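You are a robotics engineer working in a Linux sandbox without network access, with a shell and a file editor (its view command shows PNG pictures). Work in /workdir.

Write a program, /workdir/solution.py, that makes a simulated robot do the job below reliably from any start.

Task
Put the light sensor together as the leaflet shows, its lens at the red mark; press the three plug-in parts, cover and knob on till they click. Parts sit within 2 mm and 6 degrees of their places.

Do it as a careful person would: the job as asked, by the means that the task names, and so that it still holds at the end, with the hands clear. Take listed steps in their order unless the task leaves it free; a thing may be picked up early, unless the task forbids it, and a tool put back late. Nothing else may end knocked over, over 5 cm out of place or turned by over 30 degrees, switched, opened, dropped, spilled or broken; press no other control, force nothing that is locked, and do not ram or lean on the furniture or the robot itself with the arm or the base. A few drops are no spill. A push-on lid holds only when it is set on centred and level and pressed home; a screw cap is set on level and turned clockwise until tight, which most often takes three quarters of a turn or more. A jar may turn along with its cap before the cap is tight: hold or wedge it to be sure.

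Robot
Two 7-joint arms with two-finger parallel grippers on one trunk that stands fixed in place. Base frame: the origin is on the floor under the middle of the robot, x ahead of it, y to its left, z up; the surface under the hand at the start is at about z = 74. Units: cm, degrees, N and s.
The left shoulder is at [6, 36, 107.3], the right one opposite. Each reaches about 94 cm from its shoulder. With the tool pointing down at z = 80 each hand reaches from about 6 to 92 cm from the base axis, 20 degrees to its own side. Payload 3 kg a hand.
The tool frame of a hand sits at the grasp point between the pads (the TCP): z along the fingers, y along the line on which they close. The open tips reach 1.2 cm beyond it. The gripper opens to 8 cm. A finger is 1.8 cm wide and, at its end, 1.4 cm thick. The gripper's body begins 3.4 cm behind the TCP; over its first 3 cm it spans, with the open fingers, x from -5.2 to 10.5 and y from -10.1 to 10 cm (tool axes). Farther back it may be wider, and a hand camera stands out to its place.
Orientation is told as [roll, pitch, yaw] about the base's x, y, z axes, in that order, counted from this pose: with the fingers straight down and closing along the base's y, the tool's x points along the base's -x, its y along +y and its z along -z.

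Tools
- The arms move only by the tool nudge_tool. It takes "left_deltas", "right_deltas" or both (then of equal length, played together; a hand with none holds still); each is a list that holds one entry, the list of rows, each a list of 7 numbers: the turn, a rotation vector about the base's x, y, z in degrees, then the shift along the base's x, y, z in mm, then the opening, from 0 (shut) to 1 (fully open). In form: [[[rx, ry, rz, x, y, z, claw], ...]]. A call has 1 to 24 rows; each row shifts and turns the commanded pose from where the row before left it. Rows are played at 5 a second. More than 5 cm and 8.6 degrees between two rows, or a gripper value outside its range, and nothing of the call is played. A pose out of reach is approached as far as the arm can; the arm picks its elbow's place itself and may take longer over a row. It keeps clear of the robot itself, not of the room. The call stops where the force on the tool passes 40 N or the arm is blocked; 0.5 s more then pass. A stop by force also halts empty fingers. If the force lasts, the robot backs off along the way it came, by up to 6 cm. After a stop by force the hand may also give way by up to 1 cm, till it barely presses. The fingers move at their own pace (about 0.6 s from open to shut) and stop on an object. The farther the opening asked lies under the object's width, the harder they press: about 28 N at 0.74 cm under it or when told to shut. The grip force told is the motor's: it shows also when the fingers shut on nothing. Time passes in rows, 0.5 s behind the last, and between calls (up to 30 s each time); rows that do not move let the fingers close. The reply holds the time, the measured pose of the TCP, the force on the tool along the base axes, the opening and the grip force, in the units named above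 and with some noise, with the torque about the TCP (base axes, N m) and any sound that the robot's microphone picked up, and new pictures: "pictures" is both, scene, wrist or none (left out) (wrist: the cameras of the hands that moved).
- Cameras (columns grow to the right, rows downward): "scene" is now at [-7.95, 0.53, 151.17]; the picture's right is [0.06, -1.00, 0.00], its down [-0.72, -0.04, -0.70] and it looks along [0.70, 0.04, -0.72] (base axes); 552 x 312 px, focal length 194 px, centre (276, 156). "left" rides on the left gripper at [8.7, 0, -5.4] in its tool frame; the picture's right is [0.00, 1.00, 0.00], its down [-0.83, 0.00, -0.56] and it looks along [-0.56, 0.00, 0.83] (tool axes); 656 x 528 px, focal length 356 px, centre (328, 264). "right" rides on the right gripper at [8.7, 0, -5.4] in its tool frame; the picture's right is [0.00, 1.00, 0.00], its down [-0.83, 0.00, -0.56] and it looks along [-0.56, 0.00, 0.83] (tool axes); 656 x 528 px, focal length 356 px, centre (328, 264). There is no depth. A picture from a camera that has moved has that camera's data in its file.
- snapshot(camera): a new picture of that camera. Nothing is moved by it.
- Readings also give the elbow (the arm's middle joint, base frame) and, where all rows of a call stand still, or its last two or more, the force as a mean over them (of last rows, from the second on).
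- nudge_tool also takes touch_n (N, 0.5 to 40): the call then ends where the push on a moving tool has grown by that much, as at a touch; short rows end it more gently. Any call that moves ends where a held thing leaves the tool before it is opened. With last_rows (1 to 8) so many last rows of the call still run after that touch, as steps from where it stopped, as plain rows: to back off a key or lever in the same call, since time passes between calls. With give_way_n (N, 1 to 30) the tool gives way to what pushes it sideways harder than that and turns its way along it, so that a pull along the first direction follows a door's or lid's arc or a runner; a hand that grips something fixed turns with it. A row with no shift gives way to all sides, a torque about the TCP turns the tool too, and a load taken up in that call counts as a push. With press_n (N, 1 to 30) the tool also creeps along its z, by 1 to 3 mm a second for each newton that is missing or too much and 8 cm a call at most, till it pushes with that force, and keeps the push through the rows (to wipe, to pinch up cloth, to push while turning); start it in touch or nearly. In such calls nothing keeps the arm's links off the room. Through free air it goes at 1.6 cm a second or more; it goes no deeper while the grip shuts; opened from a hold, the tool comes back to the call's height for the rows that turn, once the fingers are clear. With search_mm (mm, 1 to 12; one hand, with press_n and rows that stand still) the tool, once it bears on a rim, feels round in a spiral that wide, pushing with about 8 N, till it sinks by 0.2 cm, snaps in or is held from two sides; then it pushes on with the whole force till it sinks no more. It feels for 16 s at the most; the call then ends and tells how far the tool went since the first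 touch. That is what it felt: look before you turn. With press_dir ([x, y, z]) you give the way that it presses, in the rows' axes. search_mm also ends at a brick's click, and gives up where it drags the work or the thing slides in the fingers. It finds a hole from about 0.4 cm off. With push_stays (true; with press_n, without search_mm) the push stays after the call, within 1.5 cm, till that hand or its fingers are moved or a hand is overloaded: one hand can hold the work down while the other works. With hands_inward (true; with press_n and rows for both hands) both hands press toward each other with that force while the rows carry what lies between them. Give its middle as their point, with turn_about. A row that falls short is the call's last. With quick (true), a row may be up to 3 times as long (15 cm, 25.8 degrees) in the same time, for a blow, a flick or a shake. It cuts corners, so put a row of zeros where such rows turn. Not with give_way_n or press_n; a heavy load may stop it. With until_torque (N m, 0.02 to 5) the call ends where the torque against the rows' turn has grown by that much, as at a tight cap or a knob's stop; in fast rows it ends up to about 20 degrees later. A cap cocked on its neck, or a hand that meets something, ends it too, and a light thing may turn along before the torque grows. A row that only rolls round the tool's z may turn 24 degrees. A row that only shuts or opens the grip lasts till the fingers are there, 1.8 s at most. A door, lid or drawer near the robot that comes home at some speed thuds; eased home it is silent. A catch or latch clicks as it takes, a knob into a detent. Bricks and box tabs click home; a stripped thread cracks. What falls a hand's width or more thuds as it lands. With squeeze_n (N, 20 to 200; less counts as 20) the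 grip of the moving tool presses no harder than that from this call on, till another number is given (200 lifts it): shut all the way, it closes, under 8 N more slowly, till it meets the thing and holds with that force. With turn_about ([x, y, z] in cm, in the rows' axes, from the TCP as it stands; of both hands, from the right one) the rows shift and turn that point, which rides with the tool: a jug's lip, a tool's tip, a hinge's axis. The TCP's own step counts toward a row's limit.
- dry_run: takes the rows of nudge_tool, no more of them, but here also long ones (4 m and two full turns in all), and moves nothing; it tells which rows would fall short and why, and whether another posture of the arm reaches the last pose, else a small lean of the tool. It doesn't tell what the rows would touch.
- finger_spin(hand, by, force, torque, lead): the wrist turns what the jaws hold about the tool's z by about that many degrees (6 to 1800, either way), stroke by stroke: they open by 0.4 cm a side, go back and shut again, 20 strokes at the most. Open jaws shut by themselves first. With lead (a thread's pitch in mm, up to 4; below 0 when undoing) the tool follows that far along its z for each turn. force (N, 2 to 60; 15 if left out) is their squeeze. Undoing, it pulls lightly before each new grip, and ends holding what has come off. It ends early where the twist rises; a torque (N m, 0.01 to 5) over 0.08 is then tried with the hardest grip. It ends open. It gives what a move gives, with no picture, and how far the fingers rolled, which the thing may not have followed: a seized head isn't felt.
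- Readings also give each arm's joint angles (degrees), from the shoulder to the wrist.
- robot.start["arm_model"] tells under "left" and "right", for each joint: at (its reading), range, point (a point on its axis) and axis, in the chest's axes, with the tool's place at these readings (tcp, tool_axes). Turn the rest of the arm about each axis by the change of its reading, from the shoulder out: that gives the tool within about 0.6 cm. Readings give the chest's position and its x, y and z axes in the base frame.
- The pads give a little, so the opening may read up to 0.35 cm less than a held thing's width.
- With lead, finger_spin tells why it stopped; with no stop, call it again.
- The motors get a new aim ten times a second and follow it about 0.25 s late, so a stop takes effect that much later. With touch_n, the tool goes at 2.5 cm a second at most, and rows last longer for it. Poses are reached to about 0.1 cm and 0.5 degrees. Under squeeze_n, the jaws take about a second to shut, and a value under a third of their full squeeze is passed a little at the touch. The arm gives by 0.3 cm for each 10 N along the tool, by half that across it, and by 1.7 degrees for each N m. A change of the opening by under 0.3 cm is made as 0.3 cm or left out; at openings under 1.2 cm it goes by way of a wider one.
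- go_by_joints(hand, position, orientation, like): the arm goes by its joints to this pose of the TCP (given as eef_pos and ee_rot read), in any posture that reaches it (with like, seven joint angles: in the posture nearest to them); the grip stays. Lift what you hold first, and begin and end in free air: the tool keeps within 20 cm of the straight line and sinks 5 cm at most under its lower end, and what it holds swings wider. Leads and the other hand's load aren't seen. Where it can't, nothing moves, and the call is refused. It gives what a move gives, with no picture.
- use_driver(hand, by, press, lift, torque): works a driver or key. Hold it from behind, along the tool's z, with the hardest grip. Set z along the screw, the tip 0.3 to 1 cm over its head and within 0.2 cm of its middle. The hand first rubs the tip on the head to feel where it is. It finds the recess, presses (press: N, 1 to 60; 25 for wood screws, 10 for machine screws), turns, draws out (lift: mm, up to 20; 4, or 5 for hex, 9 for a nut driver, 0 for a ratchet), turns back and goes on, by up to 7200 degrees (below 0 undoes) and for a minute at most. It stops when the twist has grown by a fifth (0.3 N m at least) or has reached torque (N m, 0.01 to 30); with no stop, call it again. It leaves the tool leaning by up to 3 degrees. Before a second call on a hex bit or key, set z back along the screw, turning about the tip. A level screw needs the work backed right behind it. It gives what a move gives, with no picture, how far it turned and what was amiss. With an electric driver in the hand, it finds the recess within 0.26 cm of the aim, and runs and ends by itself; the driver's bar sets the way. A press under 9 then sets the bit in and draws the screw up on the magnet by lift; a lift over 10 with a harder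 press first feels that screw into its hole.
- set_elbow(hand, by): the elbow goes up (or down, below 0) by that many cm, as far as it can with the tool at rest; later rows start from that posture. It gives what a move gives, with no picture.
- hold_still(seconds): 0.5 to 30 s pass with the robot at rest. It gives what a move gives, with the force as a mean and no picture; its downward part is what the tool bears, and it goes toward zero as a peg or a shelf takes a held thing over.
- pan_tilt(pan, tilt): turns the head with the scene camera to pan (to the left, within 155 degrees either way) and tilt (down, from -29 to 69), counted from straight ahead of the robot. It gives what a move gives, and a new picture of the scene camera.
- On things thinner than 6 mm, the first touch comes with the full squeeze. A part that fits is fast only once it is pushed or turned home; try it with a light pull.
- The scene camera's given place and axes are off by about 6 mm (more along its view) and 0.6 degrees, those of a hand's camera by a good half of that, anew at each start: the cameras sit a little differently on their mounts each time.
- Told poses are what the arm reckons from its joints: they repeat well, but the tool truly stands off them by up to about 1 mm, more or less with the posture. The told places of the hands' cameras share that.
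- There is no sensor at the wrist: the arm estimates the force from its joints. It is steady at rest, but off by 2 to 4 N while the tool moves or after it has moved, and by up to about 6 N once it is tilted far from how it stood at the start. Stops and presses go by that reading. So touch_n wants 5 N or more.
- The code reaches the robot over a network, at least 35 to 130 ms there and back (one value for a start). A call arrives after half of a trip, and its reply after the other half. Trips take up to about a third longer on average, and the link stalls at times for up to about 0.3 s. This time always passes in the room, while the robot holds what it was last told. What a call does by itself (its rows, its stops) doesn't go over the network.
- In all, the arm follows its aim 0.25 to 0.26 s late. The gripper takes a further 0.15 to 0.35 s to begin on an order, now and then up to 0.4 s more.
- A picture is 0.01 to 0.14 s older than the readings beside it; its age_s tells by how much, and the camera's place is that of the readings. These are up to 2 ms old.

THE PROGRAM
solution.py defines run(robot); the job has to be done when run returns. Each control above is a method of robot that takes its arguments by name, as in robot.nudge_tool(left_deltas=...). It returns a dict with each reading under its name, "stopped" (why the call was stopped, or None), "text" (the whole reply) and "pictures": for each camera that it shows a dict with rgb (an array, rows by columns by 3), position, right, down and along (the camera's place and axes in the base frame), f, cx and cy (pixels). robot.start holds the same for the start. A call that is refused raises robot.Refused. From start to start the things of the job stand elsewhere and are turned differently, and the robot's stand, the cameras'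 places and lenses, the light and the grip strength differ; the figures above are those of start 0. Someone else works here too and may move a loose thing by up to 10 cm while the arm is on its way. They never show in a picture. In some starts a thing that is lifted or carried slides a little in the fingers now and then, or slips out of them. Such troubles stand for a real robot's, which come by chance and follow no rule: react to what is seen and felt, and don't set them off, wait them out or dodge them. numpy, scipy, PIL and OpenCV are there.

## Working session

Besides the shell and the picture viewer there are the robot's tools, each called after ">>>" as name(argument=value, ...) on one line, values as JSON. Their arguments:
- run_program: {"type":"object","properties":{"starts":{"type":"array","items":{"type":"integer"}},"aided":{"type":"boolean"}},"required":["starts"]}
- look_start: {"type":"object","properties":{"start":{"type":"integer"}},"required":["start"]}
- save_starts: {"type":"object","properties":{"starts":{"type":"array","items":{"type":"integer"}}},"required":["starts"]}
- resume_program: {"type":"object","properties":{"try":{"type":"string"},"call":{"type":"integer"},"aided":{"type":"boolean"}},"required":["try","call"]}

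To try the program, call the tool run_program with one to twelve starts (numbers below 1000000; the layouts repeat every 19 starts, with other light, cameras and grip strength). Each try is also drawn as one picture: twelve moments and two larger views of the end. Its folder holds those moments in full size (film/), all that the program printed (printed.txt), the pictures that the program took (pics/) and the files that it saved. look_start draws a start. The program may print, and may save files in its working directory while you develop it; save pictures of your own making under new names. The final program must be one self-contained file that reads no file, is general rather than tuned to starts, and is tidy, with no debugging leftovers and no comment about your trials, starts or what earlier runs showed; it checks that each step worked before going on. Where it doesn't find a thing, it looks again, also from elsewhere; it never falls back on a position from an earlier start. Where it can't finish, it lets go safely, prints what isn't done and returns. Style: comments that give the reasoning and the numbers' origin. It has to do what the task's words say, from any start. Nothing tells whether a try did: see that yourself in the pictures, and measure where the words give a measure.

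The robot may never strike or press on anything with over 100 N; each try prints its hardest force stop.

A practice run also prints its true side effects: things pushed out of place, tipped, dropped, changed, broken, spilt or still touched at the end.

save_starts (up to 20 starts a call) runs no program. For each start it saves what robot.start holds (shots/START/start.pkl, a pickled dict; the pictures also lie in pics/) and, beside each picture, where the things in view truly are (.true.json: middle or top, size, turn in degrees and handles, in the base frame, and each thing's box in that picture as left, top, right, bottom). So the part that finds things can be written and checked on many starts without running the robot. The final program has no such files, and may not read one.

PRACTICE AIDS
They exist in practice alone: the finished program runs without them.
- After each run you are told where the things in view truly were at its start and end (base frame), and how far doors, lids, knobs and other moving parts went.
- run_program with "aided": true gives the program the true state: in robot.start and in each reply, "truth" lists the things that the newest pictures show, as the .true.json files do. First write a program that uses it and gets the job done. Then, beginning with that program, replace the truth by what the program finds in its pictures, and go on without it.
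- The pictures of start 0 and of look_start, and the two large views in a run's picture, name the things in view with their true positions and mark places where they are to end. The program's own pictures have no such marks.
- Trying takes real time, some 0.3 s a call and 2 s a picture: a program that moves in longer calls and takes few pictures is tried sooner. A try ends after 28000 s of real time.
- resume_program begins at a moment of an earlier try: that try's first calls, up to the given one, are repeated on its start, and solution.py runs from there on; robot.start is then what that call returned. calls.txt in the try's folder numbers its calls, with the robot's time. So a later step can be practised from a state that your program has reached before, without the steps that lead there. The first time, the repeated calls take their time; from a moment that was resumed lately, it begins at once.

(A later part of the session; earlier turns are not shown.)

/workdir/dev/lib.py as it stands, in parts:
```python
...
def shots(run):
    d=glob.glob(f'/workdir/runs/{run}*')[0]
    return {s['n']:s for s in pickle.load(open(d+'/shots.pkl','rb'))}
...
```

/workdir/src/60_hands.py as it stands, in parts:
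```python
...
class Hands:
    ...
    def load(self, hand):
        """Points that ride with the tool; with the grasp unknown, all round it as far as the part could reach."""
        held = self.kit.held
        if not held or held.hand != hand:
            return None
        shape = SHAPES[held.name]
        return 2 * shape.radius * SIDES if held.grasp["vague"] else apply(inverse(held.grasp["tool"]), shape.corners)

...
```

```bash
cd /workdir; grep -n "" runs/019_start58/log.txt | sed -n '1,400p' | awk -F: '$1>0' | tail -n 190 | cut -c1-220
```

```text
95:337   hold fuse [-0.03  0.01  0.01  0.08  0.77 -0.06] c0.84 1.78 err [ 0.05 -0.07 -0.01]
96:345   hold fuse [-0.02  0.    0.01 -0.02  0.15  0.03] c0.83 1.78 err [ 0.05 -0.02  0.  ]
97:353   probe right 0.92 F8 left 0.28 drift [ 0.03 -0.02  0.  ]  [-0.2, -0.2, 4.0]
98:358   CALL nudge_tool  ['heard: snap']
99:359   push right way 0.13 True moved [ 0.06  0.03 -0.11] maxF 20.3 [1.5, 0.1, 4.5]
100:371 refit fuse True [68.98 -2.59 76.72] t0 (err [-0.02 -0.09 -0.08] t0) edges 0.54/0.70 [0.02 0.03 0.13]
101:371 INSTALL plug
102:383 refit plug True [63.84  9.45 75.29] t90 (err [-0.06 -0.05 -0.01] t90) 0.74/0.70/1.00 0.35/0.54/0.38 
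103:383 route plug 2.06 right x2.0 c0.44 g0.50 s0.03 > x2.0 c0.40 g0.35 s0.00 t15 H
104:383 PICK plug right
105:392   onto right plug fit 13.9/0.77/0.68 x2.0 c0.44 g0.50 s0.03 
106:400   probe right 1.58 F6 left 0.00 drift [ 0.02 -0.03  0.01]  [1.6, -0.4, 1.6]
107:401   grip right 0.00 -> 1.95 43.6N
108:403   hold plug [-0.    0.    0.06 -0.1  -0.34  0.16] c0.36 1.95 err [-0.04 -0.09 -0.04]
109:403 route plug 1.97 right x2.0 c0.36 g0.50 s0.03 > x2.0 c0.40 g0.35 s0.00 t15 H
110:403 HAND_OVER
111:406   hold plug [-0.    0.01  0.01  0.06 -0.42  0.08] c0.35 1.95 err [ 0.   -0.04 -0.06]
112:415   onto left plug fit 9.9/0.75/0.62 x2.0 c0.40 g0.35 s0.00 
113:423   probe left 0.95 F6 left 0.04 drift [ 0.04  0.   -0.03]  [0.1, 4.4, 2.0]
114:424   grip left 0.00 -> 1.91 44.1N
115:433   hold plug [ 0.07 -0.   -0.05 -0.   -2.03 -0.04] c0.50 1.91 err [-0.05  0.12 -0.02]
116:433 route plug 0.76 left x2.0 c0.50 g0.35 s0.00 > x2.0 c0.50 g0.35 s0.00 t17
117:433 INSERT
118:436   hold plug [-0.05  0.    0.02  0.15  1.15 -0.06] c0.47 1.91 err [-0.01  0.01 -0.01]
119:444   hold plug [-0.01 -0.    0.    0.07  0.16 -0.11] c0.47 1.91 err [0.01 0.07 0.  ]
120:448   probe left 0.95 F8 left 0.87 drift [ 0.02  0.06 -0.  ] stop [0.7, 3.5, 1.9]
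121:456   hold plug [ 0.   -0.   -0.    0.11 -0.31 -0.17] c0.47 1.91 err [-0.04  0.08  0.07]
122:464   probe left 1.00 F8 left 0.85 drift [ 0.01  0.06 -0.  ] stop [1.5, 2.4, 2.9]
123:465   CALL nudge_tool stopped in row 2 (left hand): it sank and bears again, or is held from two sides; the commanded pose is now the measured one []
124:466   probe left 0.10 F6 left 0.05 drift [-0.01  0.01  0.  ]  [0.6, 0.1, 3.3]
125:473   CALL nudge_tool  ['heard: snap']
126:474   push left way 0.26 True moved [ 0.04 -0.04 -0.18] maxF 20.7 [0.8, 0.0, 2.8]
127:485 refit plug True [68.97 -4.3  76.84] t1 (err [ 0.17 -0.1  -0.06] t0) edges 0.85/0.53 [0.05 0.04 1.37]
128:485 INSTALL lens panel
129:497 refit lens panel True [66.5  16.   75.27] t90 (err [0.1  0.   0.07] t90) 0.66/0.71/1.00 0.52/0.56/0.71 
130:497 route lens panel 2.63 left z2.2 c0.83 g0.50 s0.00 > x3.9 c0.56 g0.35 s1.44 t15 H
131:497 PICK lens panel left
132:501   onto left lens panel fit 35.1/0.71/0.68 z2.2 c0.83 g0.50 s0.00 
133:509   probe left 0.83 F6 left 0.06 drift [-0.01 -0.02 -0.  ]  [0.5, -0.9, 1.5]
134:510   grip left 0.00 -> 2.08 43.7N
135:512   hold lens panel [ 0.04 -0.02  0.03  0.03 -0.08 -0.5 ] c0.91 2.08 err [ 0.11 -0.01  0.05]
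136:512 route lens panel 2.60 left z2.2 c0.91 g0.50 s0.00 > x3.9 c0.43 g0.35 s1.81 t15 H
137:512 HAND_OVER
138:516   hold lens panel [ 0.01 -0.02 -0.01 -0.05  0.17 -0.51] c0.93 2.08 err [ 0.07  0.13 -0.  ]
139:525   onto right lens panel fit 11.7/0.37/0.70 x3.9 c0.43 g0.35 s1.81 
140:527   probe right 1.95 F6 left -0.10 drift [-0.06 -0.03 -0.01]  [0.5, -1.0, 2.1]
141:528   grip right 0.00 -> 3.8 44.4N
142:536   hold lens panel [-0.01  0.    0.04 -0.29  0.22 -0.08] c0.40 3.8 err [ 0.05 -0.05 -0.02]
143:536 route lens panel None
144:536 PUT_DOWN
145:539   probe right 4.02 F6 left 2.85 drift [-0.03  0.08  0.  ] stop [1.4, 0.5, 0.2]
146:554 refit lens panel True [52.03 -2.55 74.3 ] t90 (err [ 0.03 -0.05 -0.1 ] t90) 0.59/0.72/1.00 0.54/0.62/0.80 
147:554 route lens panel 2.26 right x3.9 c0.51 g0.50 s0.00 > x3.9 c0.56 g0.35 s1.36 t0 H
148:554 PICK lens panel right
149:559   onto right lens panel fit 31.6/0.61/0.61 x3.9 c0.51 g0.50 s0.00 
150:567   probe right 0.75 F6 left -0.01 drift [-0.02  0.01  0.  ]  [2.6, -0.2, 0.6]
151:568   grip right 0.00 -> 3.76 43.9N
152:570   hold lens panel [ 0.   -0.01  0.13 -1.44 -0.37  0.34] c0.50 3.76 err [ 0.02 -0.09 -0.02]
153:570 route lens panel 2.24 right x3.9 c0.50 g0.50 s0.00 > x3.9 c0.56 g0.35 s1.36 t0 H
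154:570 HAND_OVER
155:573   hold lens panel [-0.   -0.02  0.   -1.38 -0.03  0.27] c0.50 3.76 err [-0.05 -0.1  -0.12]
156:582   onto left lens panel fit 8.3/0.32/0.61 x3.9 c0.56 g0.35 s1.36 
157:590   probe left 1.61 F6 left 0.00 drift [ 0.07 -0.01 -0.03]  [2.1, 2.9, 0.9]
158:591   grip left 0.00 -> 3.8 43.4N
159:600   hold lens panel [-0.03  0.    0.01  0.06 -0.06  0.1 ] c0.56 3.8 err [-0.06  0.19 -0.1 ]
160:600 route lens panel 0.86 left x3.9 c0.56 g0.35 s1.36 > x3.9 c0.56 g0.35 s1.38 t0
161:600 INSERT
162:603   hold lens panel [-0.03 -0.01  0.02 -0.17 -0.63 -0.24] c0.55 3.8 err [0.12 0.07 0.03]
163:607   hold lens panel [-0.01 -0.    0.   -0.17  0.31 -0.18] c0.55 3.8 err [ 0.08  0.1  -0.04]
164:616   probe left 2.51 F8 left 0.22 drift [-0.03  0.    0.  ]  [-1.2, 2.7, 7.8]
165:631 refit lens panel True [69.01  4.37 76.78] t0 (err [ 0.11  0.07 -0.02] t1) edges 0.41/0.53 [0.02 0.03 0.42]
166:631 INSTALL socket panel
167:643 refit socket panel True [77.61  8.81 75.66] t41 (err [ 0.11  0.01 -0.04] t41) 0.78/0.68/1.00 0.76/0.70/0.97 FLIP 
168:643 route socket panel 1.28 left x3.9 c0.55 g0.50 s0.00 > x3.9 c0.55 g0.35 s1.51 t30
169:643 PICK socket panel left
170:648   onto left socket panel fit 27.9/0.75/0.70 x3.9 c0.55 g0.50 s0.00 
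171:656   probe left 1.57 F6 left 0.02 drift [-0.03  0.04 -0.01]  [1.5, -0.5, 2.7]
172:657   grip left 0.00 -> 3.8 44.6N
173:659   hold socket panel [-0.03  0.01  0.04  0.38  0.88  0.15] c0.53 3.8 err [ 0.11  0.04 -0.03]
174:659 route socket panel 1.25 left x3.9 c0.53 g0.50 s0.00 > x3.9 c0.53 g0.35 s1.56 t31
175:663   grip left 0.00 -> 0.0 22.9N
176:663 !! socket panel: DROPPED
177:676 refit socket panel False [68.78 -6.03 80.29] t0 (err [ 0.18 -0.13  2.89] t8) 0.16/0.14/1.00 0.15/0.16/0.88 [0.67 3.52 0.12]
178:676 find socket panel [74.52 30.69 76.92] t116 (err [ 5.92 36.59 -0.48] t8) 0.71/0.22/1.00 0.55/0.17/0.98
179:676 !! socket panel: the socket panel isn't where it was thought to be
180:689 refit socket panel True [69.03 -6.71 77.26] t3 edges 0.55/0.73 [0.05 0.49 3.63]
181:689 !! socket panel: the socket panel isn't where it was thought to be
182:689 SURVEY
183:716 cal [68.89 -0.98 74.77 -0.08 -0.06 -0.04] [ 0.04 -0.06  0.01 -0.03 -0.02  0.01] [88.02  1.42 74.    0.04  0.   -1.36]
184:716 find socket panel [68.65 -5.95 77.48] t174 (err [ 0.05 -0.05  0.08] t8) 0.52/0.29/1.00 0.38/0.31/0.92
185:729 refit socket panel False [68.65 -5.95 77.48] t174 (err [ 0.05 -0.05  0.08] t8) 0.11/0.28/1.00 0.10/0.31/0.98 [  0.79   0.72 179.53]
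186:729 find socket panel [63.4  30.39 78.44] t38 (err [-5.2  36.29  1.04] t8) 0.77/0.37/1.00 0.74/0.37/0.95
187:729 !! socket panel: the socket panel isn't where it was thought to be
188:744 refit socket panel True [68.73 -6.76 77.24] t4 (err [ 0.13 -0.86 -0.16] t8) edges 0.83/0.86 [0.2  0.48 4.27]
189:744 !! socket panel: the socket panel isn't where it was thought to be
190:756 refit socket panel False [68.73 -6.76 77.24] t4 (err [ 0.13 -0.86 -0.16] t8) 0.06/0.16/1.00 0.03/0.14/0.52 [0.2  0.48 4.27]
191:756 find socket panel [72.38 30.72 77.54] t94 (err [ 3.78 36.62  0.14] t8) 0.34/0.13/1.00 0.18/0.16/0.87
192:756 !! socket panel: the socket panel isn't where it was thought to be
193:756 SURVEY
194:783 cal [68.87 -0.98 74.76 -0.08 -0.07 -0.03] [ 0.04 -0.06  0.   -0.02 -0.06  0.  ] [88.    1.91 73.99  0.03  0.   -1.41]
195:783 find cover [78.01 -3.4  76.11] t0 (err [0.01 0.   0.01] t0) 0.48/0.71/1.00 0.40/0.38/0.57
196:783 find socket panel [68.63 -6.02 77.5 ] t177 (err [ 0.03 -0.12  0.1 ] t8) 0.59/0.28/1.00 0.18/0.36/0.44
197:796 refit socket panel False [68.63 -6.02 77.5 ] t177 (err [ 0.03 -0.12  0.1 ] t8) 0.12/0.67/1.00 0.09/0.43/0.54 [  0.73   0.75 179.34]
198:796 find socket panel [71.75 29.91 77.92] t66 (err [ 3.15 35.81  0.52] t8) 0.75/0.46/1.00 0.85/0.36/0.99
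199:796 !! socket panel: the socket panel isn't where it was thought to be
200:811 refit socket panel True [68.64 -6.72 77.24] t4 (err [ 0.04 -0.82 -0.16] t8) edges 0.72/0.83 [0.26 0.49 4.26]
201:811 !! socket panel: the socket panel isn't where it was thought to be
202:823 refit socket panel False [68.64 -6.72 77.24] t4 (err [ 0.04 -0.82 -0.16] t8) 0.13/0.15/1.00 0.13/0.13/0.99 [0.26 0.49 4.26]
203:823 find socket panel [71.91 30.8  77.18] t9 (err [ 3.31 36.7  -0.22] t8) 0.71/0.38/1.00 0.69/0.35/0.90
204:823 !! socket panel: the socket panel isn't where it was thought to be
205:823 SURVEY
206:851 cal [68.89 -0.98 74.77 -0.09 -0.08 -0.02] [ 0.04 -0.06  0.   -0.02 -0.04  0.01] [88.02  1.9  74.    0.03  0.   -1.39]
207:851 find socket panel [68.66 -6.01 77.42] t4 (err [ 0.06 -0.11  0.02] t8) 0.38/0.42/1.00 0.18/0.18/0.35
208:863 refit socket panel False [68.66 -6.01 77.42] t4 (err [ 0.06 -0.11  0.02] t8) 0.09/0.33/1.00 0.06/0.33/0.68 [0.74 0.66 3.81]
209:863 find socket panel [72.15 30.75 77.77] t157 (err [ 3.55 36.65  0.37] t8) 0.79/0.41/1.00 0.79/0.35/0.91
210:863 !! socket panel: the socket panel isn't where it was thought to be
211:878 refit socket panel False [72.15 30.75 77.77] t157 (err [ 3.55 36.65  0.37] t8) -1.00/0.02/-1.00 -1.00/0.02/-1.00 
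212:878 find socket panel [73.32 -0.3  78.01] t90 (err [4.72 5.6  0.61] t8) 0.74/0.87/1.00 0.69/0.76/0.76
213:878 !! socket panel: the socket panel isn't where it was thought to be
214:890 refit socket panel False [73.32 -0.3  78.01] t90 (err [4.72 5.6  0.61] t8) -0.45/0.11/-1.00 -0.45/0.15/-1.03 
215:890 find socket panel None 0.21/0.11/1.00 0.17/0.12/0.72
216:890 !! socket panel: the socket panel isn't where it was thought to be
217:890 SURVEY
218:917 cal [68.88 -0.98 74.77 -0.08 -0.07 -0.03] [ 0.04 -0.06  0.   -0.03 -0.02  0.03] [88.02  1.89 74.    0.03  0.   -1.41]
219:917 find socket panel [68.65 -5.96 77.48] t175 (err [ 0.05 -0.06  0.08] t8) 0.73/0.28/1.00 0.48/0.29/0.86
220:930 refit socket panel False [68.65 -5.96 77.48] t175 (err [ 0.05 -0.06  0.08] t8) 0.09/0.58/1.00 0.08/0.45/0.73 [  0.78   0.73 179.64]
221:930 find socket panel [72.28 30.49 77.57] t161 (err [ 3.68 36.39  0.17] t8) 0.77/0.38/1.00 0.74/0.39/0.95
222:930 !! socket panel: the socket panel isn't where it was thought to be
223:945 refit socket panel True [68.65 -6.71 77.2 ] t4 (err [ 0.05 -0.81 -0.2 ] t8) edges 0.66/0.84 [0.26 0.44 4.12]
224:945 !! socket panel: the socket panel isn't where it was thought to be
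225:957 refit socket panel False [68.65 -6.71 77.2 ] t4 (err [ 0.05 -0.81 -0.2 ] t8) 0.03/0.17/1.00 0.04/0.16/0.91 [0.26 0.44 4.12]
226:957 find socket panel [72.41 31.41 77.13] t21 (err [ 3.81 37.31 -0.27] t8) 0.58/0.33/1.00 0.56/0.34/0.91
227:957 !! socket panel: the socket panel isn't where it was thought to be
228:957 SURVEY
229:985 cal [68.88 -0.98 74.77 -0.08 -0.06 -0.01] [ 0.04 -0.06  0.   -0.02 -0.02  0.  ] [88.01  1.93 73.99  0.04  0.   -1.4 ]
230:985 find socket panel [68.66 -6.   77.5 ] t176 (err [ 0.06 -0.1   0.1 ] t8) 0.46/0.27/1.00 0.57/0.23/0.81
231:998 refit socket panel False [68.66 -6.   77.5 ] t176 (err [ 0.06 -0.1   0.1 ] t8) 0.12/0.67/1.00 0.09/0.58/0.69 [  0.75   0.74 179.72]
232:998 find socket panel [71.02 31.24 78.14] t120 (err [ 2.42 37.14  0.74] t8) 0.73/0.42/1.00 0.73/0.36/0.89
233:998 !! socket panel: the socket panel isn't where it was thought to be
234:1014 refit socket panel True [68.86 -6.68 77.37] t179 (err [ 0.26 -0.78 -0.03] t8) edges 0.46/0.67 FLIP [  0.06   0.61 179.5 ]
235:1014 !! socket panel: the socket panel isn't where it was thought to be
236:1029 refit socket panel True [68.66 -5.92 77.4 ] t8 (err [ 0.06 -0.02 -0.  ] t8) 0.15/0.31/1.00 0.13/0.31/0.87 FLIP [0.82 0.64 8.31]
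237:1029 route socket panel 0.46 right y0.3 c0.26 g0.50 s0.00 > y0.3 c0.26 g0.35 s0.07 t0
238:1029 PICK socket panel right
239:1034   onto right socket panel fit 5.1/0.17/0.67 y0.3 c0.26 g0.50 s0.00 
240:1042   probe right 0.93 F6 left 0.07 drift [0.04 0.03 0.  ]  [1.1, 1.4, 1.0]
241:1043   grip right 0.00 -> 0.17 44.6N
242:1045   hold socket panel [ 0.01 -0.01  0.01 -0.6   0.27 -0.07] c0.28 0.17 err [ 0.01 -0.08 -0.05]
243:1045 route socket panel 0.46 right y0.3 c0.28 g0.50 s0.00 > y0.3 c0.28 g0.35 s0.00 t1
244:1045 INSERT
245:1048   hold socket panel [ 0.   -0.01  0.   -0.44  0.38 -0.01] c0.28 0.17 err [ 0.03 -0.1  -0.05]
246:1056   hold socket panel [-0.    0.   -0.   -0.25  0.12 -0.09] c0.28 0.17 err [ 0.02 -0.11 -0.  ]
247:1065   probe right 3.89 F8 left 0.17 drift [-0.03 -0.02  0.  ]  [-0.2, -0.2, 4.0]
248:1079 refit socket panel True [68.91 -6.72 76.78] t1 (err [ 0.11 -0.02 -0.02] t1) edges 0.31/0.68 [0.02 0.03 1.18]
249:1079 INSTALL cover
250:1088 refit cover True [78.03 -3.42 76.11] t0 (err [ 0.03 -0.02  0.01] t0) 0.61/0.66/1.00 0.59/0.35/0.65 
251:1088 route cover 0.41 right x5.2 c0.08 g0.50 s0.00 > x5.2 c0.08 g0.35 s0.00 t0
252:1088 PICK cover right
253:1092   onto right cover fit 99.2/0.48/0.63 x5.2 c0.08 g0.50 s0.00 
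254:1100   probe right 1.98 F6 left 0.01 drift [ 0.03  0.01 -0.  ]  [1.9, 1.3, -0.2]
255:1101   grip right 0.00 -> 5.15 43.7N
256:1103   hold cover [ 0.05 -0.   -0.04 -0.15  0.58  0.14] c0.09 5.15 err [ 0.03  0.08 -0.08]
257:1103 route cover 0.24 right x5.2 c0.09 g0.50 s0.00 > x5.2 c0.09 g0.35 s0.00 t0
258:1107   grip right 0.00 -> 0.0 32.3N
259:1107 !! cover: DROPPED
260:1117 refit cover True [70.32 -0.52 78.2 ] t36 (err [ 0.02 -0.02  0.  ] t36) 0.77/0.83/1.00 0.76/0.52/0.69 
261:1117 route cover None
262:1117 LAY_OUT cover
263:1117 PICK cover right
264:1122   onto right cover fit 153.5/0.75/0.78 x5.9 c0.14 g0.50 s0.00 vague
265:1124   probe right 1.95 F6 left -0.00 drift [0.01 0.02 0.  ]  [1.4, 2.0, 0.0]
266:1125   CALL nudge_tool stopped in row 3 (right hand): the held thing left the tool; the commanded pose is now the measured one []
267:1125   grip right 0.00 -> 0.0 33.8N
268:1127 !! cover: the fingers didn't close on the cover as planned
269:1139 refit cover False [70.34 -0.52 78.19] t36 (err [ 0.14 -0.02 -0.61] t28) 0.50/0.36/1.00 0.54/0.31/0.83 
270:1139 find cover None 0.50/0.41/1.00 0.48/0.45/0.96
271:1139 !! cover: the cover isn't where it was thought to be
272:1139 SURVEY
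273:1170 cal [68.88 -1.   74.77 -0.09 -0.06 -0.03] [-0.03  0.01 -0.02 -0.01 -0.29 -0.09] [88.02  1.87 74.    0.02  0.   -1.41]
274:1170 find cover None edges 0.23/0.22
275:1170 find cover None edges 0.23/0.22
276:1170 HUNT cover
277:1170 SURVEY
278:1202 cal [68.88 -0.98 74.77 -0.1  -0.06 -0.04] [-0.03  0.01 -0.01  0.01 -0.24 -0.11] [88.02  1.88 73.99  0.02  0.   -1.41]
279:1202 find cover None edges 0.22/0.23
280:1202 find cover None edges 0.22/0.23
281:1211 find cover None edges 0.06/0.35
282:1221 find cover None 0.41/0.24/1.00 0.46/0.23/0.99
283:1221 !! cover: the cover isn't seen
284:1221 END pics 205 cpu 365
```

```bash
cd /workdir; cat src/55_kit.py src/50_rig.py; cat dev/tail.py dev/drop.py
```

```text
# --------------------------------------------------------------------------
# What is known of the kit, and how pictures keep that up to date
# --------------------------------------------------------------------------

SLIDE_COST = 1.5  # cm of edge that have to speak for a part having slid 1 cm or turned 10 degrees in the fingers


class Held(NamedTuple):
    name: str
    hand: str
    grasp: np.void  # as measured: its "tool" is where the hand truly has the part


class Kit:
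    def __init__(self, tray):
        self.tray = self.base = tray
        # Till it has been seen, the leaflet is taken to stand as near as it could.
        self.leaflet = shifted(tray, (TRAY_HALF[0] + 2, 0, -TRAY_THICKNESS))
        self.places, self.seated, self.held, self.ruled_out = {}, [], None, []
        self.offered = set()  # the parts that were last brought to their seats, in or not
        self.calibrated = False
        self.mounts = {hand: np.eye(4) for hand in HANDS}
        self.errors = {hand: np.eye(4) for hand in HANDS}  # from the told tool to the true one, as last seen
        self.whites = dict.fromkeys(HANDS)

    @property
    def table(self):
        return self.tray[2, 3] - TRAY_THICKNESS

    def seat(self, name):
        """Where a part belongs. The board has some play on its pins, so what goes onto it follows the board."""
        if "board" in self.seated and name in (*SOCKETS, "knob"):
            off = to_twist(inverse(self.seat("board")) @ self.places["board"]) * (1, 1, 0, 0, 0, 1)
            return self.base @ from_twist(off) @ pose(SEATS[name])
        return self.base @ pose(SEATS[name])

    def bodies(self, *without):
        fixed = [(SHAPES["tray"], self.tray), (SHAPES["base"], self.base), (LEAFLET, self.leaflet)]
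        return fixed + [(SHAPES[name], place) for name, place in self.places.items() if name not in without]

    def obstacles(self, *without):
        return self.bodies(*without) + [(BYSTANDERS, self.tray)]

    def calibrate(self, views):
        """Fits the kit board, the base and how both cameras sit, all at once; then finds the leaflet."""
        level, shapes = firmness(1, (0.1, 0.1, 2)), [SHAPES["tray"], SHAPES["base"]]
        blinds = [view.blinds([]) for view in views]
        (rough,), _ = adjust([Shape([SLAB], 0.5)], [find_tray(views)[1]], [level], views, blinds,
                             (8, 8, 6, 4, 3, 2), mounts=True)
        blinds = [view.blinds([(shape, rough) for shape in shapes]) for view in views]
        ways = [rough, rough @ pose(axes=turn(Z, 180))]
        tray = max(ways, key=lambda way: adjust(shapes[:1], [way], [level], views, blinds, (2, 1))[1][0])
        for view in views:
            view.balance([(shapes[0], tray)], None)
            self.whites[view.source] = view.white
        if self.calibrated:  # parts may hide the red mark by now
            base = min(ways, key=lambda way: angle_between(way, self.base))
        else:
            mark = np.array([(x, y, 0.25) for x in (-0.6, 0, 0.6) for y in (3.3, 3.7, 4.1)])
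            red = EVIDENCE[STUFFS.index("red")]
            base = max(ways, key=lambda way: sum(red[view.read(view.cells, view.project(apply(way, mark)))].sum()
                                                 for view in views))
        built = {name: inverse(self.base) @ self.places[name] for name in self.seated}
        bodies = [*zip(shapes, (tray, base)), *((SHAPES[name], base @ place) for name, place in built.items())]
        blinds = [view.blinds(bodies) for view in views]
        (tray, base), found = adjust(shapes, [tray, base], [level, firmness(0.2, (0.1, 0.1, 1))], views, blinds,
                                     (2, 1.5, 1, 1, 0.7, 0.7, 0.7), mounts=True, slack=True)
        if found[0] < 0.5 or (found[1] < 0.5 and not built):
            raise Trouble("the kit board and the base aren't clearly seen")
        self.tray, self.base, self.leaflet, self.calibrated = tray, base, find_leaflet(views, tray), True
        self.places.update({name: base @ place for name, place in built.items()})
        self.mounts.update({view.source: view.mount for view in views})

    def see(self, reading, hand):
        """The hand's picture, its camera placed by the kit board and the base in it."""
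        view = View(reading, hand, self.mounts[hand])
        bodies = self.bodies()
        if self.held:
            bodies.append((SHAPES[self.held.name], view.tools[self.held.hand] @ inverse(self.held.grasp["tool"])))
        anchors = bodies[:2] + [(SHAPES[name], self.places[name]) for name in self.seated]
        adjust(*zip(*anchors), [None] * len(anchors), [view], [view.blinds(bodies)],
               (4, 3, 2, 1.5, 1, 0.7, 0.7), slack=True)
        view.balance(bodies, self.whites[hand])
        self.whites[hand], self.errors[hand] = view.white, view.tool @ inverse(view.tools[hand])
        return view

    def has_shifted(self, views):
        """Whether the outlines of the kit board and the base lie on hardly more edges than by chance."""
        support = count = 0
        for view in views:
            blinds = view.blinds(self.bodies())
            for shape, place in self.bodies()[:2]:
                points, ways, outline = view.edges(shape, place, blinds)
                if outline.any():
                    support += view.support(points[outline][None], ways[outline], blinds)[0]
                    count += outline.sum()
        return count > 300 and support < 0.2 * count

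    def search(self, name, views, expected=False):
        return Search(name, views, self.bodies(name), self.tray, expected)

    def find(self, name, views):
        """Looks for a part anywhere in the views, but for spots that a closer look has ruled out."""
        self.places.pop(name, None)
        if self.in_seat(name, views):
            return True
        search, fits = self.search(name, views), []
        for spot in search.spots(Room(self, self.bodies()).coarse, 5):
            if all(np.linalg.norm(spot - empty) > 2 for part, empty in self.ruled_out if part == name):
                fits.append(search.around(spot)[0])
                if fits[-1].sure():
                    break
        best = max(filter(Fit.likely, fits), key=Fit.merit, default=None)
        if best:
            self.places[name] = best.place
        return name in self.places

    def refit(self, name, views):
        """Fits a part about where it was last seen; tells whether it is still there."""
        if self.in_seat(name, views):
            return True
        search, place = self.search(name, views), self.places[name]
        fit = max(search.settle(place), search.look_alikes(search.polish(place, 0.2).place)[0], key=Fit.merit)
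        if not fit.sure():
            fit = max(fit, search.around(apply(place, search.pivot))[0], key=Fit.merit)
        there = fit.likely() or (fit.colour > 0.5 and fit.outline > 0.33)  # in dim light a rim may vanish in shade
        if there:
            place = search.right_way_up(fit.place) if name in PANELS else fit.place
            self.places[name] = self.rested(name, search, place)
        return there

    def in_seat(self, name, views):
        """Whether a part that was brought to its seat shows in it, at whatever height."""
        if name not in self.offered:
            return False
        search = self.search(name, views, expected=True)
        fit = search.by_edges([self.seat(name) @ pose(high * Z) @ way for high in np.arange(0, ENTRY[name], 0.3)
                               for way in [np.eye(4)] + [UPSIDE_DOWN] * (name in PANELS)], 2)
        there = fit.outline > CLEAR_OUTLINE and fit.colour > -0.1
        if there:
            self.places[name] = search.right_way_up(fit.place) if name in PANELS else fit.place
        return there

    def has_gone(self, name, views):
        """For a part that the views weren't aimed at: only good sight of the bare spot counts."""
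        fit = self.search(name, views).settle(self.places[name], firmness(0.1, 3), (2, 1))
        return fit.seen > SHAPES[name].radius ** 2 and fit.colour < 0

    def middle(self, name):
        return apply(self.places[name], SHAPES[name].middle)

    def rested(self, name, search, place):
        flat = laid_flat(name, place, self.tray)
        if flat is None:
            return place
        return search.settle(flat, firmness((0.2, 0.2, 0.01), (0.1, 0.1, 5), flat[:3, :3].T), (1, 0.7, 0.7)).place

    def miss(self, name):
        """How far a part is from its seat: cm aside, cm too high, and degrees."""
        seat, place, middle = self.seat(name), self.places[name], SHAPES[name].middle
        off = apply(inverse(seat) @ place, middle) - middle
        angle = min(angle_between(seat @ pose(axes=twin), place) for twin in TWINS[name])
        return np.linalg.norm(off[:2]), off[2], tilts(place @ pose(axes=DOWN)) if name == "knob" else angle

    def measure_hold(self, name, grasp, view):
        """The grasp as a picture of the holding hand shows it.

        The pads centre and square the part, so it can only have sunk, been drawn in, and turned between them.
        In its own shade little may show, so it takes clear edges to believe in that."""
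        shape, tool, blinds = SHAPES[name], view.tool, view.blinds(self.bodies())
        place = tool @ inverse(squared(grasp))
        shifts = np.vstack([np.arange(0, 1.2, 0.04)[:, None] * (tool[:3, 1] * tool[2, 1] - Z),
                            np.arange(0.04, 0.9, 0.04)[:, None] * -tool[:3, 2]])
        pivot, best = apply(place, grip_cost(name, np.array([grasp]))[1][0]), (-np.inf, place)
        for angle in range(-21, 22, 3):
            turned = turned_about(place, pivot, turn(tool[:3, 1], angle))
            points, ways, _ = view.edges(shape, turned, np.full_like(blinds, np.inf))
            if len(points):
                worth = (view.support(points + (shifts @ view.camera[:3, :3])[:, None], ways, blinds) * shape.spacing
                         - SLIDE_COST * np.sqrt(np.linalg.norm(shifts, axis=1) + abs(angle) / 10))
                best = max(best, (worth.max(), shifted(turned, shifts[worth.argmax()])), key=lambda option: option[0])
        firm = firmness((0.05, 0.02, 0.05), (1, 2.5, 1), grasp["tool"][:3, :3])
        (place,), _ = adjust([shape], [best[1]], [firm], [view], [blinds], (1.5, 1, 0.7, 0.7))
        spin, shift = difference(squared(grasp), inverse(place) @ tool)
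        grasp = grasp.copy()
        grasp["tool"] = inverse(place) @ tool
        # After a long slide one picture no longer tells a sinking from a turning.
        grasp["vague"] = np.linalg.norm(shift) > 0.6 or np.linalg.norm(spin) > 10
        return grasp


def squared(grasp):
    """The grasp's tool pose with the faces flat on the pads and midway between them."""
    local = inverse(grasp["clamp"]) @ grasp["tool"]
    closing = Y * np.sign(local[1, 1])
    return grasp["clamp"] @ pose(local[:3, 3] * (1, 0, 1), tool_axes(local[:3, 2] * (1, 0, 1), closing))


# --------------------------------------------------------------------------
# The robot's controls, in terms of poses as the arms tell them
# --------------------------------------------------------------------------

class Trouble(Exception):
    """A step didn't work out; the work is taken up again from a fresh look."""


class OutOfReach(Trouble):
    """The arm has no way to a pose; it hasn't touched anything."""


FULL_OPENING, SHUT = 8.0, 0.05  # cm; empty fingers read less than SHUT
ROW_SHIFT, ROW_TURN, MOST_ROWS = 3.0, 7.0, 24  # well under the 5 cm and 8.6 degrees that a row may have
MOST_PUSH, PUSH_STEP = 32, 0.2  # N and cm; push fits need up to 30 N, and a call stops at 40
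TOUCH = 6  # N; the force reading is off by up to 4 N while the tool moves
GIVE = 0.045  # cm for each N, the arm and the pads together


def difference(start, goal):
    """The turn (degrees) and the shift (cm) from one pose to another, in the base's axes."""
    return Rotation.from_matrix(goal[:3, :3] @ start[:3, :3].T).as_rotvec(degrees=True), goal[:3, 3] - start[:3, 3]


def between(start, goal):
    """Poses along the straight line to a goal, a row apart."""
    spin, shift = difference(start, goal)
    count = int(max(np.linalg.norm(shift) / ROW_SHIFT, np.linalg.norm(spin) / ROW_TURN)) + 1
    return [pose(start[:3, 3] + t * shift, turn(spin, t) @ start[:3, :3]) for t in np.arange(1, count + 1) / count]


class Rig:
    def __init__(self, robot):
        self.robot, self.now, self.clicks = robot, robot.start, 0
        self.asked = dict.fromkeys(HANDS, FULL_OPENING)

    def tool(self, hand):
        return told_tool(self.now, hand)

    def joints(self, hand):
        return np.array(self.now[hand + "_joint angles"])

    def opening(self, hand):
        return self.now[hand + "_grip_width"]

    def call(self, control, **arguments):
        """Gives why the call was stopped, or None."""
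        try:
            self.now = getattr(self.robot, control)(**arguments)
        except self.robot.Refused as refusal:
            raise Trouble(f"{control} was refused: {refusal}") from None
        self.clicks += any(sound in str(self.now.get("heard")) for sound in ("snap", "click"))
        return self.now["stopped"]

    def deltas(self, hand, rows):
        return {hand + "_deltas": [[[*map(float, row), float(self.asked[hand] / FULL_OPENING)] for row in rows]]}

    def play(self, hand, rows, **options):
        for first in range(0, len(rows), MOST_ROWS):
            if stopped := self.call("nudge_tool", **self.deltas(hand, rows[first:first + MOST_ROWS]), **options):
                return stopped

    def in_reach(self, hand, poses):
        """Whether the arm, with its elbow where it happens to be, can follow the poses."""
        poses = poses[::-(len(poses) // MOST_ROWS + 1)][::-1]
        rows = [np.r_[spin, 10 * shift] for spin, shift in map(difference, [self.tool(hand), *poses], poses)]
        return "fall short" not in self.robot.dry_run(**self.deltas(hand, rows))["text"]

    def follow(self, hand, poses, step=ROW_SHIFT, **options):
        """Straight lines through the poses, in rows of at most `step` cm."""
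        rows = []
        for start, goal in zip([self.tool(hand), *poses], poses):
            spin, shift = difference(start, goal)
            count = int(max(np.linalg.norm(shift) / step, np.linalg.norm(spin) / ROW_TURN)) + 1
            rows += [np.r_[spin, 10 * shift] / count] * count
        return self.play(hand, rows, **options)

    def move(self, hand, poses, step=ROW_SHIFT, **options):
        """As `follow`, where nothing should be in the way."""
        if stopped := self.follow(hand, poses, step, **options):
            if "blocked" in stopped:
                self.raise_elbow(hand)
            raise Trouble(stopped)
        spin, shift = difference(self.tool(hand), poses[-1])
        if np.linalg.norm(shift) > 0.6 or np.linalg.norm(spin) > 4:
            raise Trouble(f"the {hand} hand fell short of its aim")

    def raise_elbow(self, hand):
        """The higher the elbow swings, the less it sticks out toward a wall."""
        self.call("set_elbow", hand=hand, by=6)

    def repose(self, hand, tool, joints):
        angles = Rotation.from_matrix(tool[:3, :3] @ DOWN).as_euler("xyz", degrees=True)
        self.call("go_by_joints", hand=hand, position=tool[:3, 3].tolist(), orientation=angles.tolist(),
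                  like=joints.tolist())

    def settle(self, hand, goal):
        """The joints stick, so a move ends up to 0.1 cm off; a few corrections bring that to 0.03."""
        for _ in range(6):
            spin, shift = difference(self.tool(hand), goal)
            if np.linalg.norm(shift) < 0.03 and np.linalg.norm(spin) < 0.6:
                return
            self.play(hand, [0.7 * np.r_[spin * (np.linalg.norm(spin) > 0.4), 10 * shift]])

    def probe(self, hand, shift, force, step=0.1):
        """Moves on till the push has grown by `force`, which the stop then lets off; gives the cm left to go."""
        goal = shifted(self.tool(hand), shift)
        self.follow(hand, [goal], step, touch_n=force)
        return (goal - self.tool(hand))[:3, 3] @ unit(shift)

    def push(self, hand, way):
        """Pushes down, a few N at a time, till something clicks, and lets off; `way` cm should be free before that."""
        start, clicks, bias, aim = self.tool(hand), self.clicks, self.now[hand + "_force"][2], 0
        farthest = way + 1.1 * MOST_PUSH * GIVE
        while self.clicks == clicks and self.now[hand + "_force"][2] - bias < MOST_PUSH and aim < farthest:
            aim += PUSH_STEP
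            if self.play(hand, [(0, 0, 0, 0, 0, -10 * PUSH_STEP), np.zeros(6)]):
                return self.clicks > clicks  # a stop lets off by itself
        self.play(hand, [(0, 0, 0, 0, 0, 10 * (aim - (start - self.tool(hand))[2, 3]) / 3)] * 3)
        return self.clicks > clicks

    def grip(self, hand, opening):
        """The fingers begin up to 0.75 s late and take 0.6 s: four still rows and the 0.5 s behind them cover that."""
        self.asked[hand] = min(opening, FULL_OPENING)
        self.play(hand, np.zeros((4, 6)))

    def picture(self, hand):
        self.play(hand, np.zeros((2, 6)), pictures="wrist")
        return self.now


# ---- development logging
import pickle, time, traceback
np.set_printoptions(precision=2, suppress=True, linewidth=200)
LOG = open('log.txt', 'w'); DBG = dict(rig=None, n=0, pics=0, kit=None, t0=time.process_time()); SHOTS = []
def say(*a):
    print(f"{DBG['n']:3d}", *a, file=LOG, flush=True)
def tw(T): return np.r_[T[:3, 3], Rotation.from_matrix(T[:3, :3]).as_rotvec(degrees=True)]
def wrap(cls, name, before=None, after=None):
    f = getattr(cls, name)
    def g(self, *a, **k):
        if before: before(self, *a, **k)
        r = f(self, *a, **k)
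        if after: after(self, r, *a, **k)
        return r
    setattr(cls, name, g)
def _call(self, r, control, **k):
    DBG['n'] += 1; DBG['rig'] = self; n = self.now; DBG['F'] = max(DBG.get('F', 0), n['left_force'][2], n['right_force'][2])
    snd = [l for l in n['text'].split('\n') if 'heard' in l or 'short' in l]
    if snd or (r and 'as much as was asked' not in r): say('  CALL', control, (r or '')[:150], str(snd)[:200])
wrap(Rig, 'call', after=_call)
wrap(Rig, 'probe', before=lambda s, h, sh, f, step=0: DBG.update(p0=s.tool(h)), after=lambda s, r, h, sh, f, step=0: say(f'  probe {h} {np.linalg.norm(sh):.2f} F{f} left {r:.2f} drift', np.cross((s.tool(h) - DBG['p0'])[:3, 3], unit(sh)), 'stop' if s.now['stopped'] else '', s.now[h + '_force']))
wrap(Rig, 'push', before=lambda s, h, w: DBG.update(p0=s.tool(h)), after=lambda s, r, h, w: say(f'  push {h} way {w:.2f} {r} moved', (s.tool(h) - DBG['p0'])[:3, 3], 'maxF', DBG.pop('F', 0), s.now[h + '_force']))
def _reach(s, r, h, p):
    DBG['n'] += 1
    if not r: say('  NOREACH', h, tw(p[-1]), s.joints(h))
wrap(Rig, 'in_reach', after=_reach)
wrap(Rig, 'grip', after=lambda s, r, h, o: say(f'  grip {h} {o:.2f} -> {s.opening(h)} {s.now[h + "_grip_force"]}N') if o == 0 else None)
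def _see(self, v, reading, hand):
    DBG['pics'] += 1; v.number = DBG['n']
    SHOTS.append(dict(n=DBG['n'], hand=hand, jpg=cv2.imencode('.jpg', reading['pictures'][hand]['rgb'][..., ::-1], [1, 95])[1], pic={k: x for k, x in reading['pictures'][hand].items() if k != 'rgb'},
                      reading={k: x for k, x in reading.items() if k not in ('pictures', 'text')}, mount=v.mount, slack=v.slack, white=v.white, places=dict(self.places), seated=list(self.seated),
                      held=self.held and (self.held.name, self.held.hand, self.held.grasp.copy()), tray=self.tray, base=self.base, leaflet=self.leaflet))
wrap(Kit, 'see', after=_see)
def _settle(self, r, *a, **k): DBG['fit'] = r
wrap(Search, 'settle', after=_settle)
def _alikes(self, r, *a): DBG['alikes'] = ' '.join(f'{f.colour:.2f}/{f.outline:.2f}/{f.merit() / (abs(r[0].merit()) + 1e-6):.2f}' for f in r[:2])
wrap(Search, 'look_alikes', after=_alikes)
def fs(): f = DBG['fit']; return f'fit {f.gain:.1f}/{f.colour:.2f}/{f.outline:.2f}'
TN = {'cover':'sensor cover','board':'circuit board','plug':'terminal plug','fuse':'blade fuse','knob':'trimmer knob'}
def true(name):
    for t in DBG['rig'].now.get('truth') or []:
        if t['name'] == TN.get(name, name): return t
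def where(kit, name):
    if name not in kit.places: return None
    t = true(name); m = kit.middle(name)
    return f"{m} t{tilts(kit.places[name] @ pose(axes=DOWN)):.0f}" + (f" (err {m - t['centre']} t{t.get('tilt', 0):.0f})" if t and 'centre' in t else '')
wrap(Kit, 'find', after=lambda s, r, name, views: say('find', name, where(s, name), DBG.pop('alikes', '')))
wrap(Kit, 'refit', after=lambda s, r, name, views: say('refit', name, r, where(s, name), DBG.pop('alikes', ''), np.array(s.miss(name)) if s.miss(name)[0] < 1 else ''))
def _hold(self, r, name, grasp, view):
    say('  hold', name, tw(inverse(squared(grasp)) @ r['tool']), f"c{grip_cost(name, np.array([r]))[0][0]:.2f}", view.openings[view.source], *([f"err {apply(view.tool @ inverse(r['tool']), SHAPES[name].middle) - t['centre']}"] if (t := true(name)) and 'centre' in t else []))
    if SHOTS: SHOTS[-1]['held'] = (name, view.source, r.copy())
wrap(Kit, 'measure_hold', after=_hold)
wrap(Kit, 'calibrate', after=lambda s, r, v: (say('cal', tw(s.tray), tw(inverse(s.tray) @ s.base), tw(s.leaflet)), DBG.update(kit=s)))
def gd(name, g): return f"{'xyz'[np.abs(g['clamp'][:3, 1]).argmax()]}{g['width']:.1f} c{grip_cost(name, np.array([g]))[0][0]:.2f} g{g['gap']:.2f} s{g['short']:.2f}"
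wrap(Planner, 'route', after=lambda s, r, name, *a, **k: say('route', name, r and (f"{r.cost:.2f} {r.hand} {gd(name, r.grasp)} > {gd(name, r.final)} t{tilts(r.final['tool']):.0f}" + ('' if r.meeting is None else ' H'))))
for _m in ('pick', 'hand_over', 'insert', 'put_down', 'press_home', 'survey', 'install', 'hunt', 'lay_out'):
    wrap(Assembler, _m, before=lambda s, *a, _m=_m, **k: say(_m.upper(), *[x for x in a if isinstance(x, str)]))
wrap(Rig, 'repose', after=lambda s, r, h, t, j: say('  repose', h, j, s.joints(h) - j) if np.abs(s.joints(h) - j).max() > 25 else None)
wrap(Search, 'by_edges', after=lambda s, r, *a: DBG.update(fit=r, alikes=f'edges {r.colour:.2f}/{r.outline:.2f}'))
wrap(Search, 'right_way_up', after=lambda s, r, p: DBG.update(alikes=DBG.get('alikes', '') + ' FLIP' * int(angle_between(r, p) > 90)))
wrap(Kit, 'has_gone', after=lambda s, r, name, v: say('gone', name, fs()) if r else None)
wrap(Assembler, 'slide_onto', before=lambda s, h, n, p, g: say('  onto', h, n, fs(), gd(n, g), 'vague' * int(g['vague'])))
_print = print
def print(*a, **k):
    if 'file' in k: return _print(*a, **k)
    say('!!', *a); DBG['troubles'] = DBG.get('troubles', 0) + 1
    if 'Not done' in a[0]: _print(*a)
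    if DBG['troubles'] > CUT or DBG['n'] > 2000: raise KeyboardInterrupt
CUT = 16
_run = run
def run(robot):
    try:
        globals().get('_resume', _run)(robot)
    except KeyboardInterrupt:
        _print('CUT OFF')
    except Exception:
        say(traceback.format_exc()); raise
    finally:
        _print(DBG['n'], 'calls', DBG.get('troubles', 0), 'troubles', DBG['kit'] and len(DBG['kit'].seated), 'seated')
        say('END pics', DBG['pics'], 'cpu', round(time.process_time() - DBG['t0']))
        pickle.dump(SHOTS, open('shots.pkl', 'wb'))

# ---- development: lets some parts fall over the base, to practise the recovery
_insert = Assembler.insert
def _dropping(self, final):
    name, hand, grasp = self.kit.held
    if 'rng' not in DBG:
        DBG['rng'] = np.random.default_rng(int(abs(self.kit.tray[0, 3]) * 1e5) % 100000)
        DBG['drop'] = set(DBG['rng'].choice(list(SEATS), 3, replace=False, p=np.array([1, 2, 3, 2, 1.5, 1.5, 1, 1]) / 13))
    if name in DBG['drop']:
        DBG['drop'].discard(name); self.take_turn(hand); self.kit.offered.add(name)
        self.travel(hand, shifted(self.aim(final, max(ENTRY[name], 3) + 2), np.r_[DBG['rng'].uniform(-1.5, 1.5, 2), 0]))
        self.rig.grip(hand, grasp['width'] + 1.5); self.rig.grip(hand, 0)
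        raise Trouble('DROPPED')
    return _insert(self, final)
Assembler.insert = _dropping
CUT = 22
```

```bash
cd /workdir; cat dev/v.py | head -40; ls runs/019_start58; ls runs/019_start58/film; python - <<'E'
import pickle
S=pickle.load(open('/workdir/runs/019_start58/shots.pkl','rb')) if False else None
E
```

```text
# v.py RUN [zK] [r] [@part] n n n ... : overlays of logged pictures (n: the last picture up to that call); zoomed on the TCP or a part
from lib import *
S=shots(sys.argv[1]); ims=[]; k=1; raw=False; at=None
for a in sys.argv[2:]:
    if a[0]=='z': k=float(a[1:]); continue
    if a=='r': raw=not raw; continue
    if a[0]=='@': at=[n for n in list(TN)+['base'] if n.startswith(a[1:])][0] if a[1:] else None; continue
    n,_,back=a.partition('-'); keys=[x for x in S if x<=int(n)]
    for n in keys[-int(back or 1):]:
        s=S[n]; v=shot_view(s); b=shot_bodies(s,v)
        c=None if k==1 else apply(v.tool,(0,0,1.5))
        if at: c=apply([p for sh,p in b if sh is SHAPES[at]][0],SHAPES[at].middle)
        im=overlay(v,[] if raw else b,c,w=560,h=440,k=k*(.85 if k==1 else 1),blinds=v.blinds(b),rad=.7 if k==1 else 1,gamma=.8)
        cv2.putText(im,str(n),(5,20),0,.7,(0,0,255),2); ims.append(im)
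while len(ims)%3 and len(ims)>3: ims.append(ims[0]*0)
cv2.imwrite('/workdir/dev/o.png',np.vstack([np.hstack(ims[i:i+3]) for i in range(0,len(ims),3)]))
calls.txt
film
film.png
log.txt
pics
printed.txt
shots.pkl
solution.py
00_0s.png
01_81s.png
02_140s.png
03_228s.png
04_355s.png
05_552s.png
06_763s.png
07_996s.png
08_1228s.png
09_1513s.png
10_1867s.png
11_2284s.png
```

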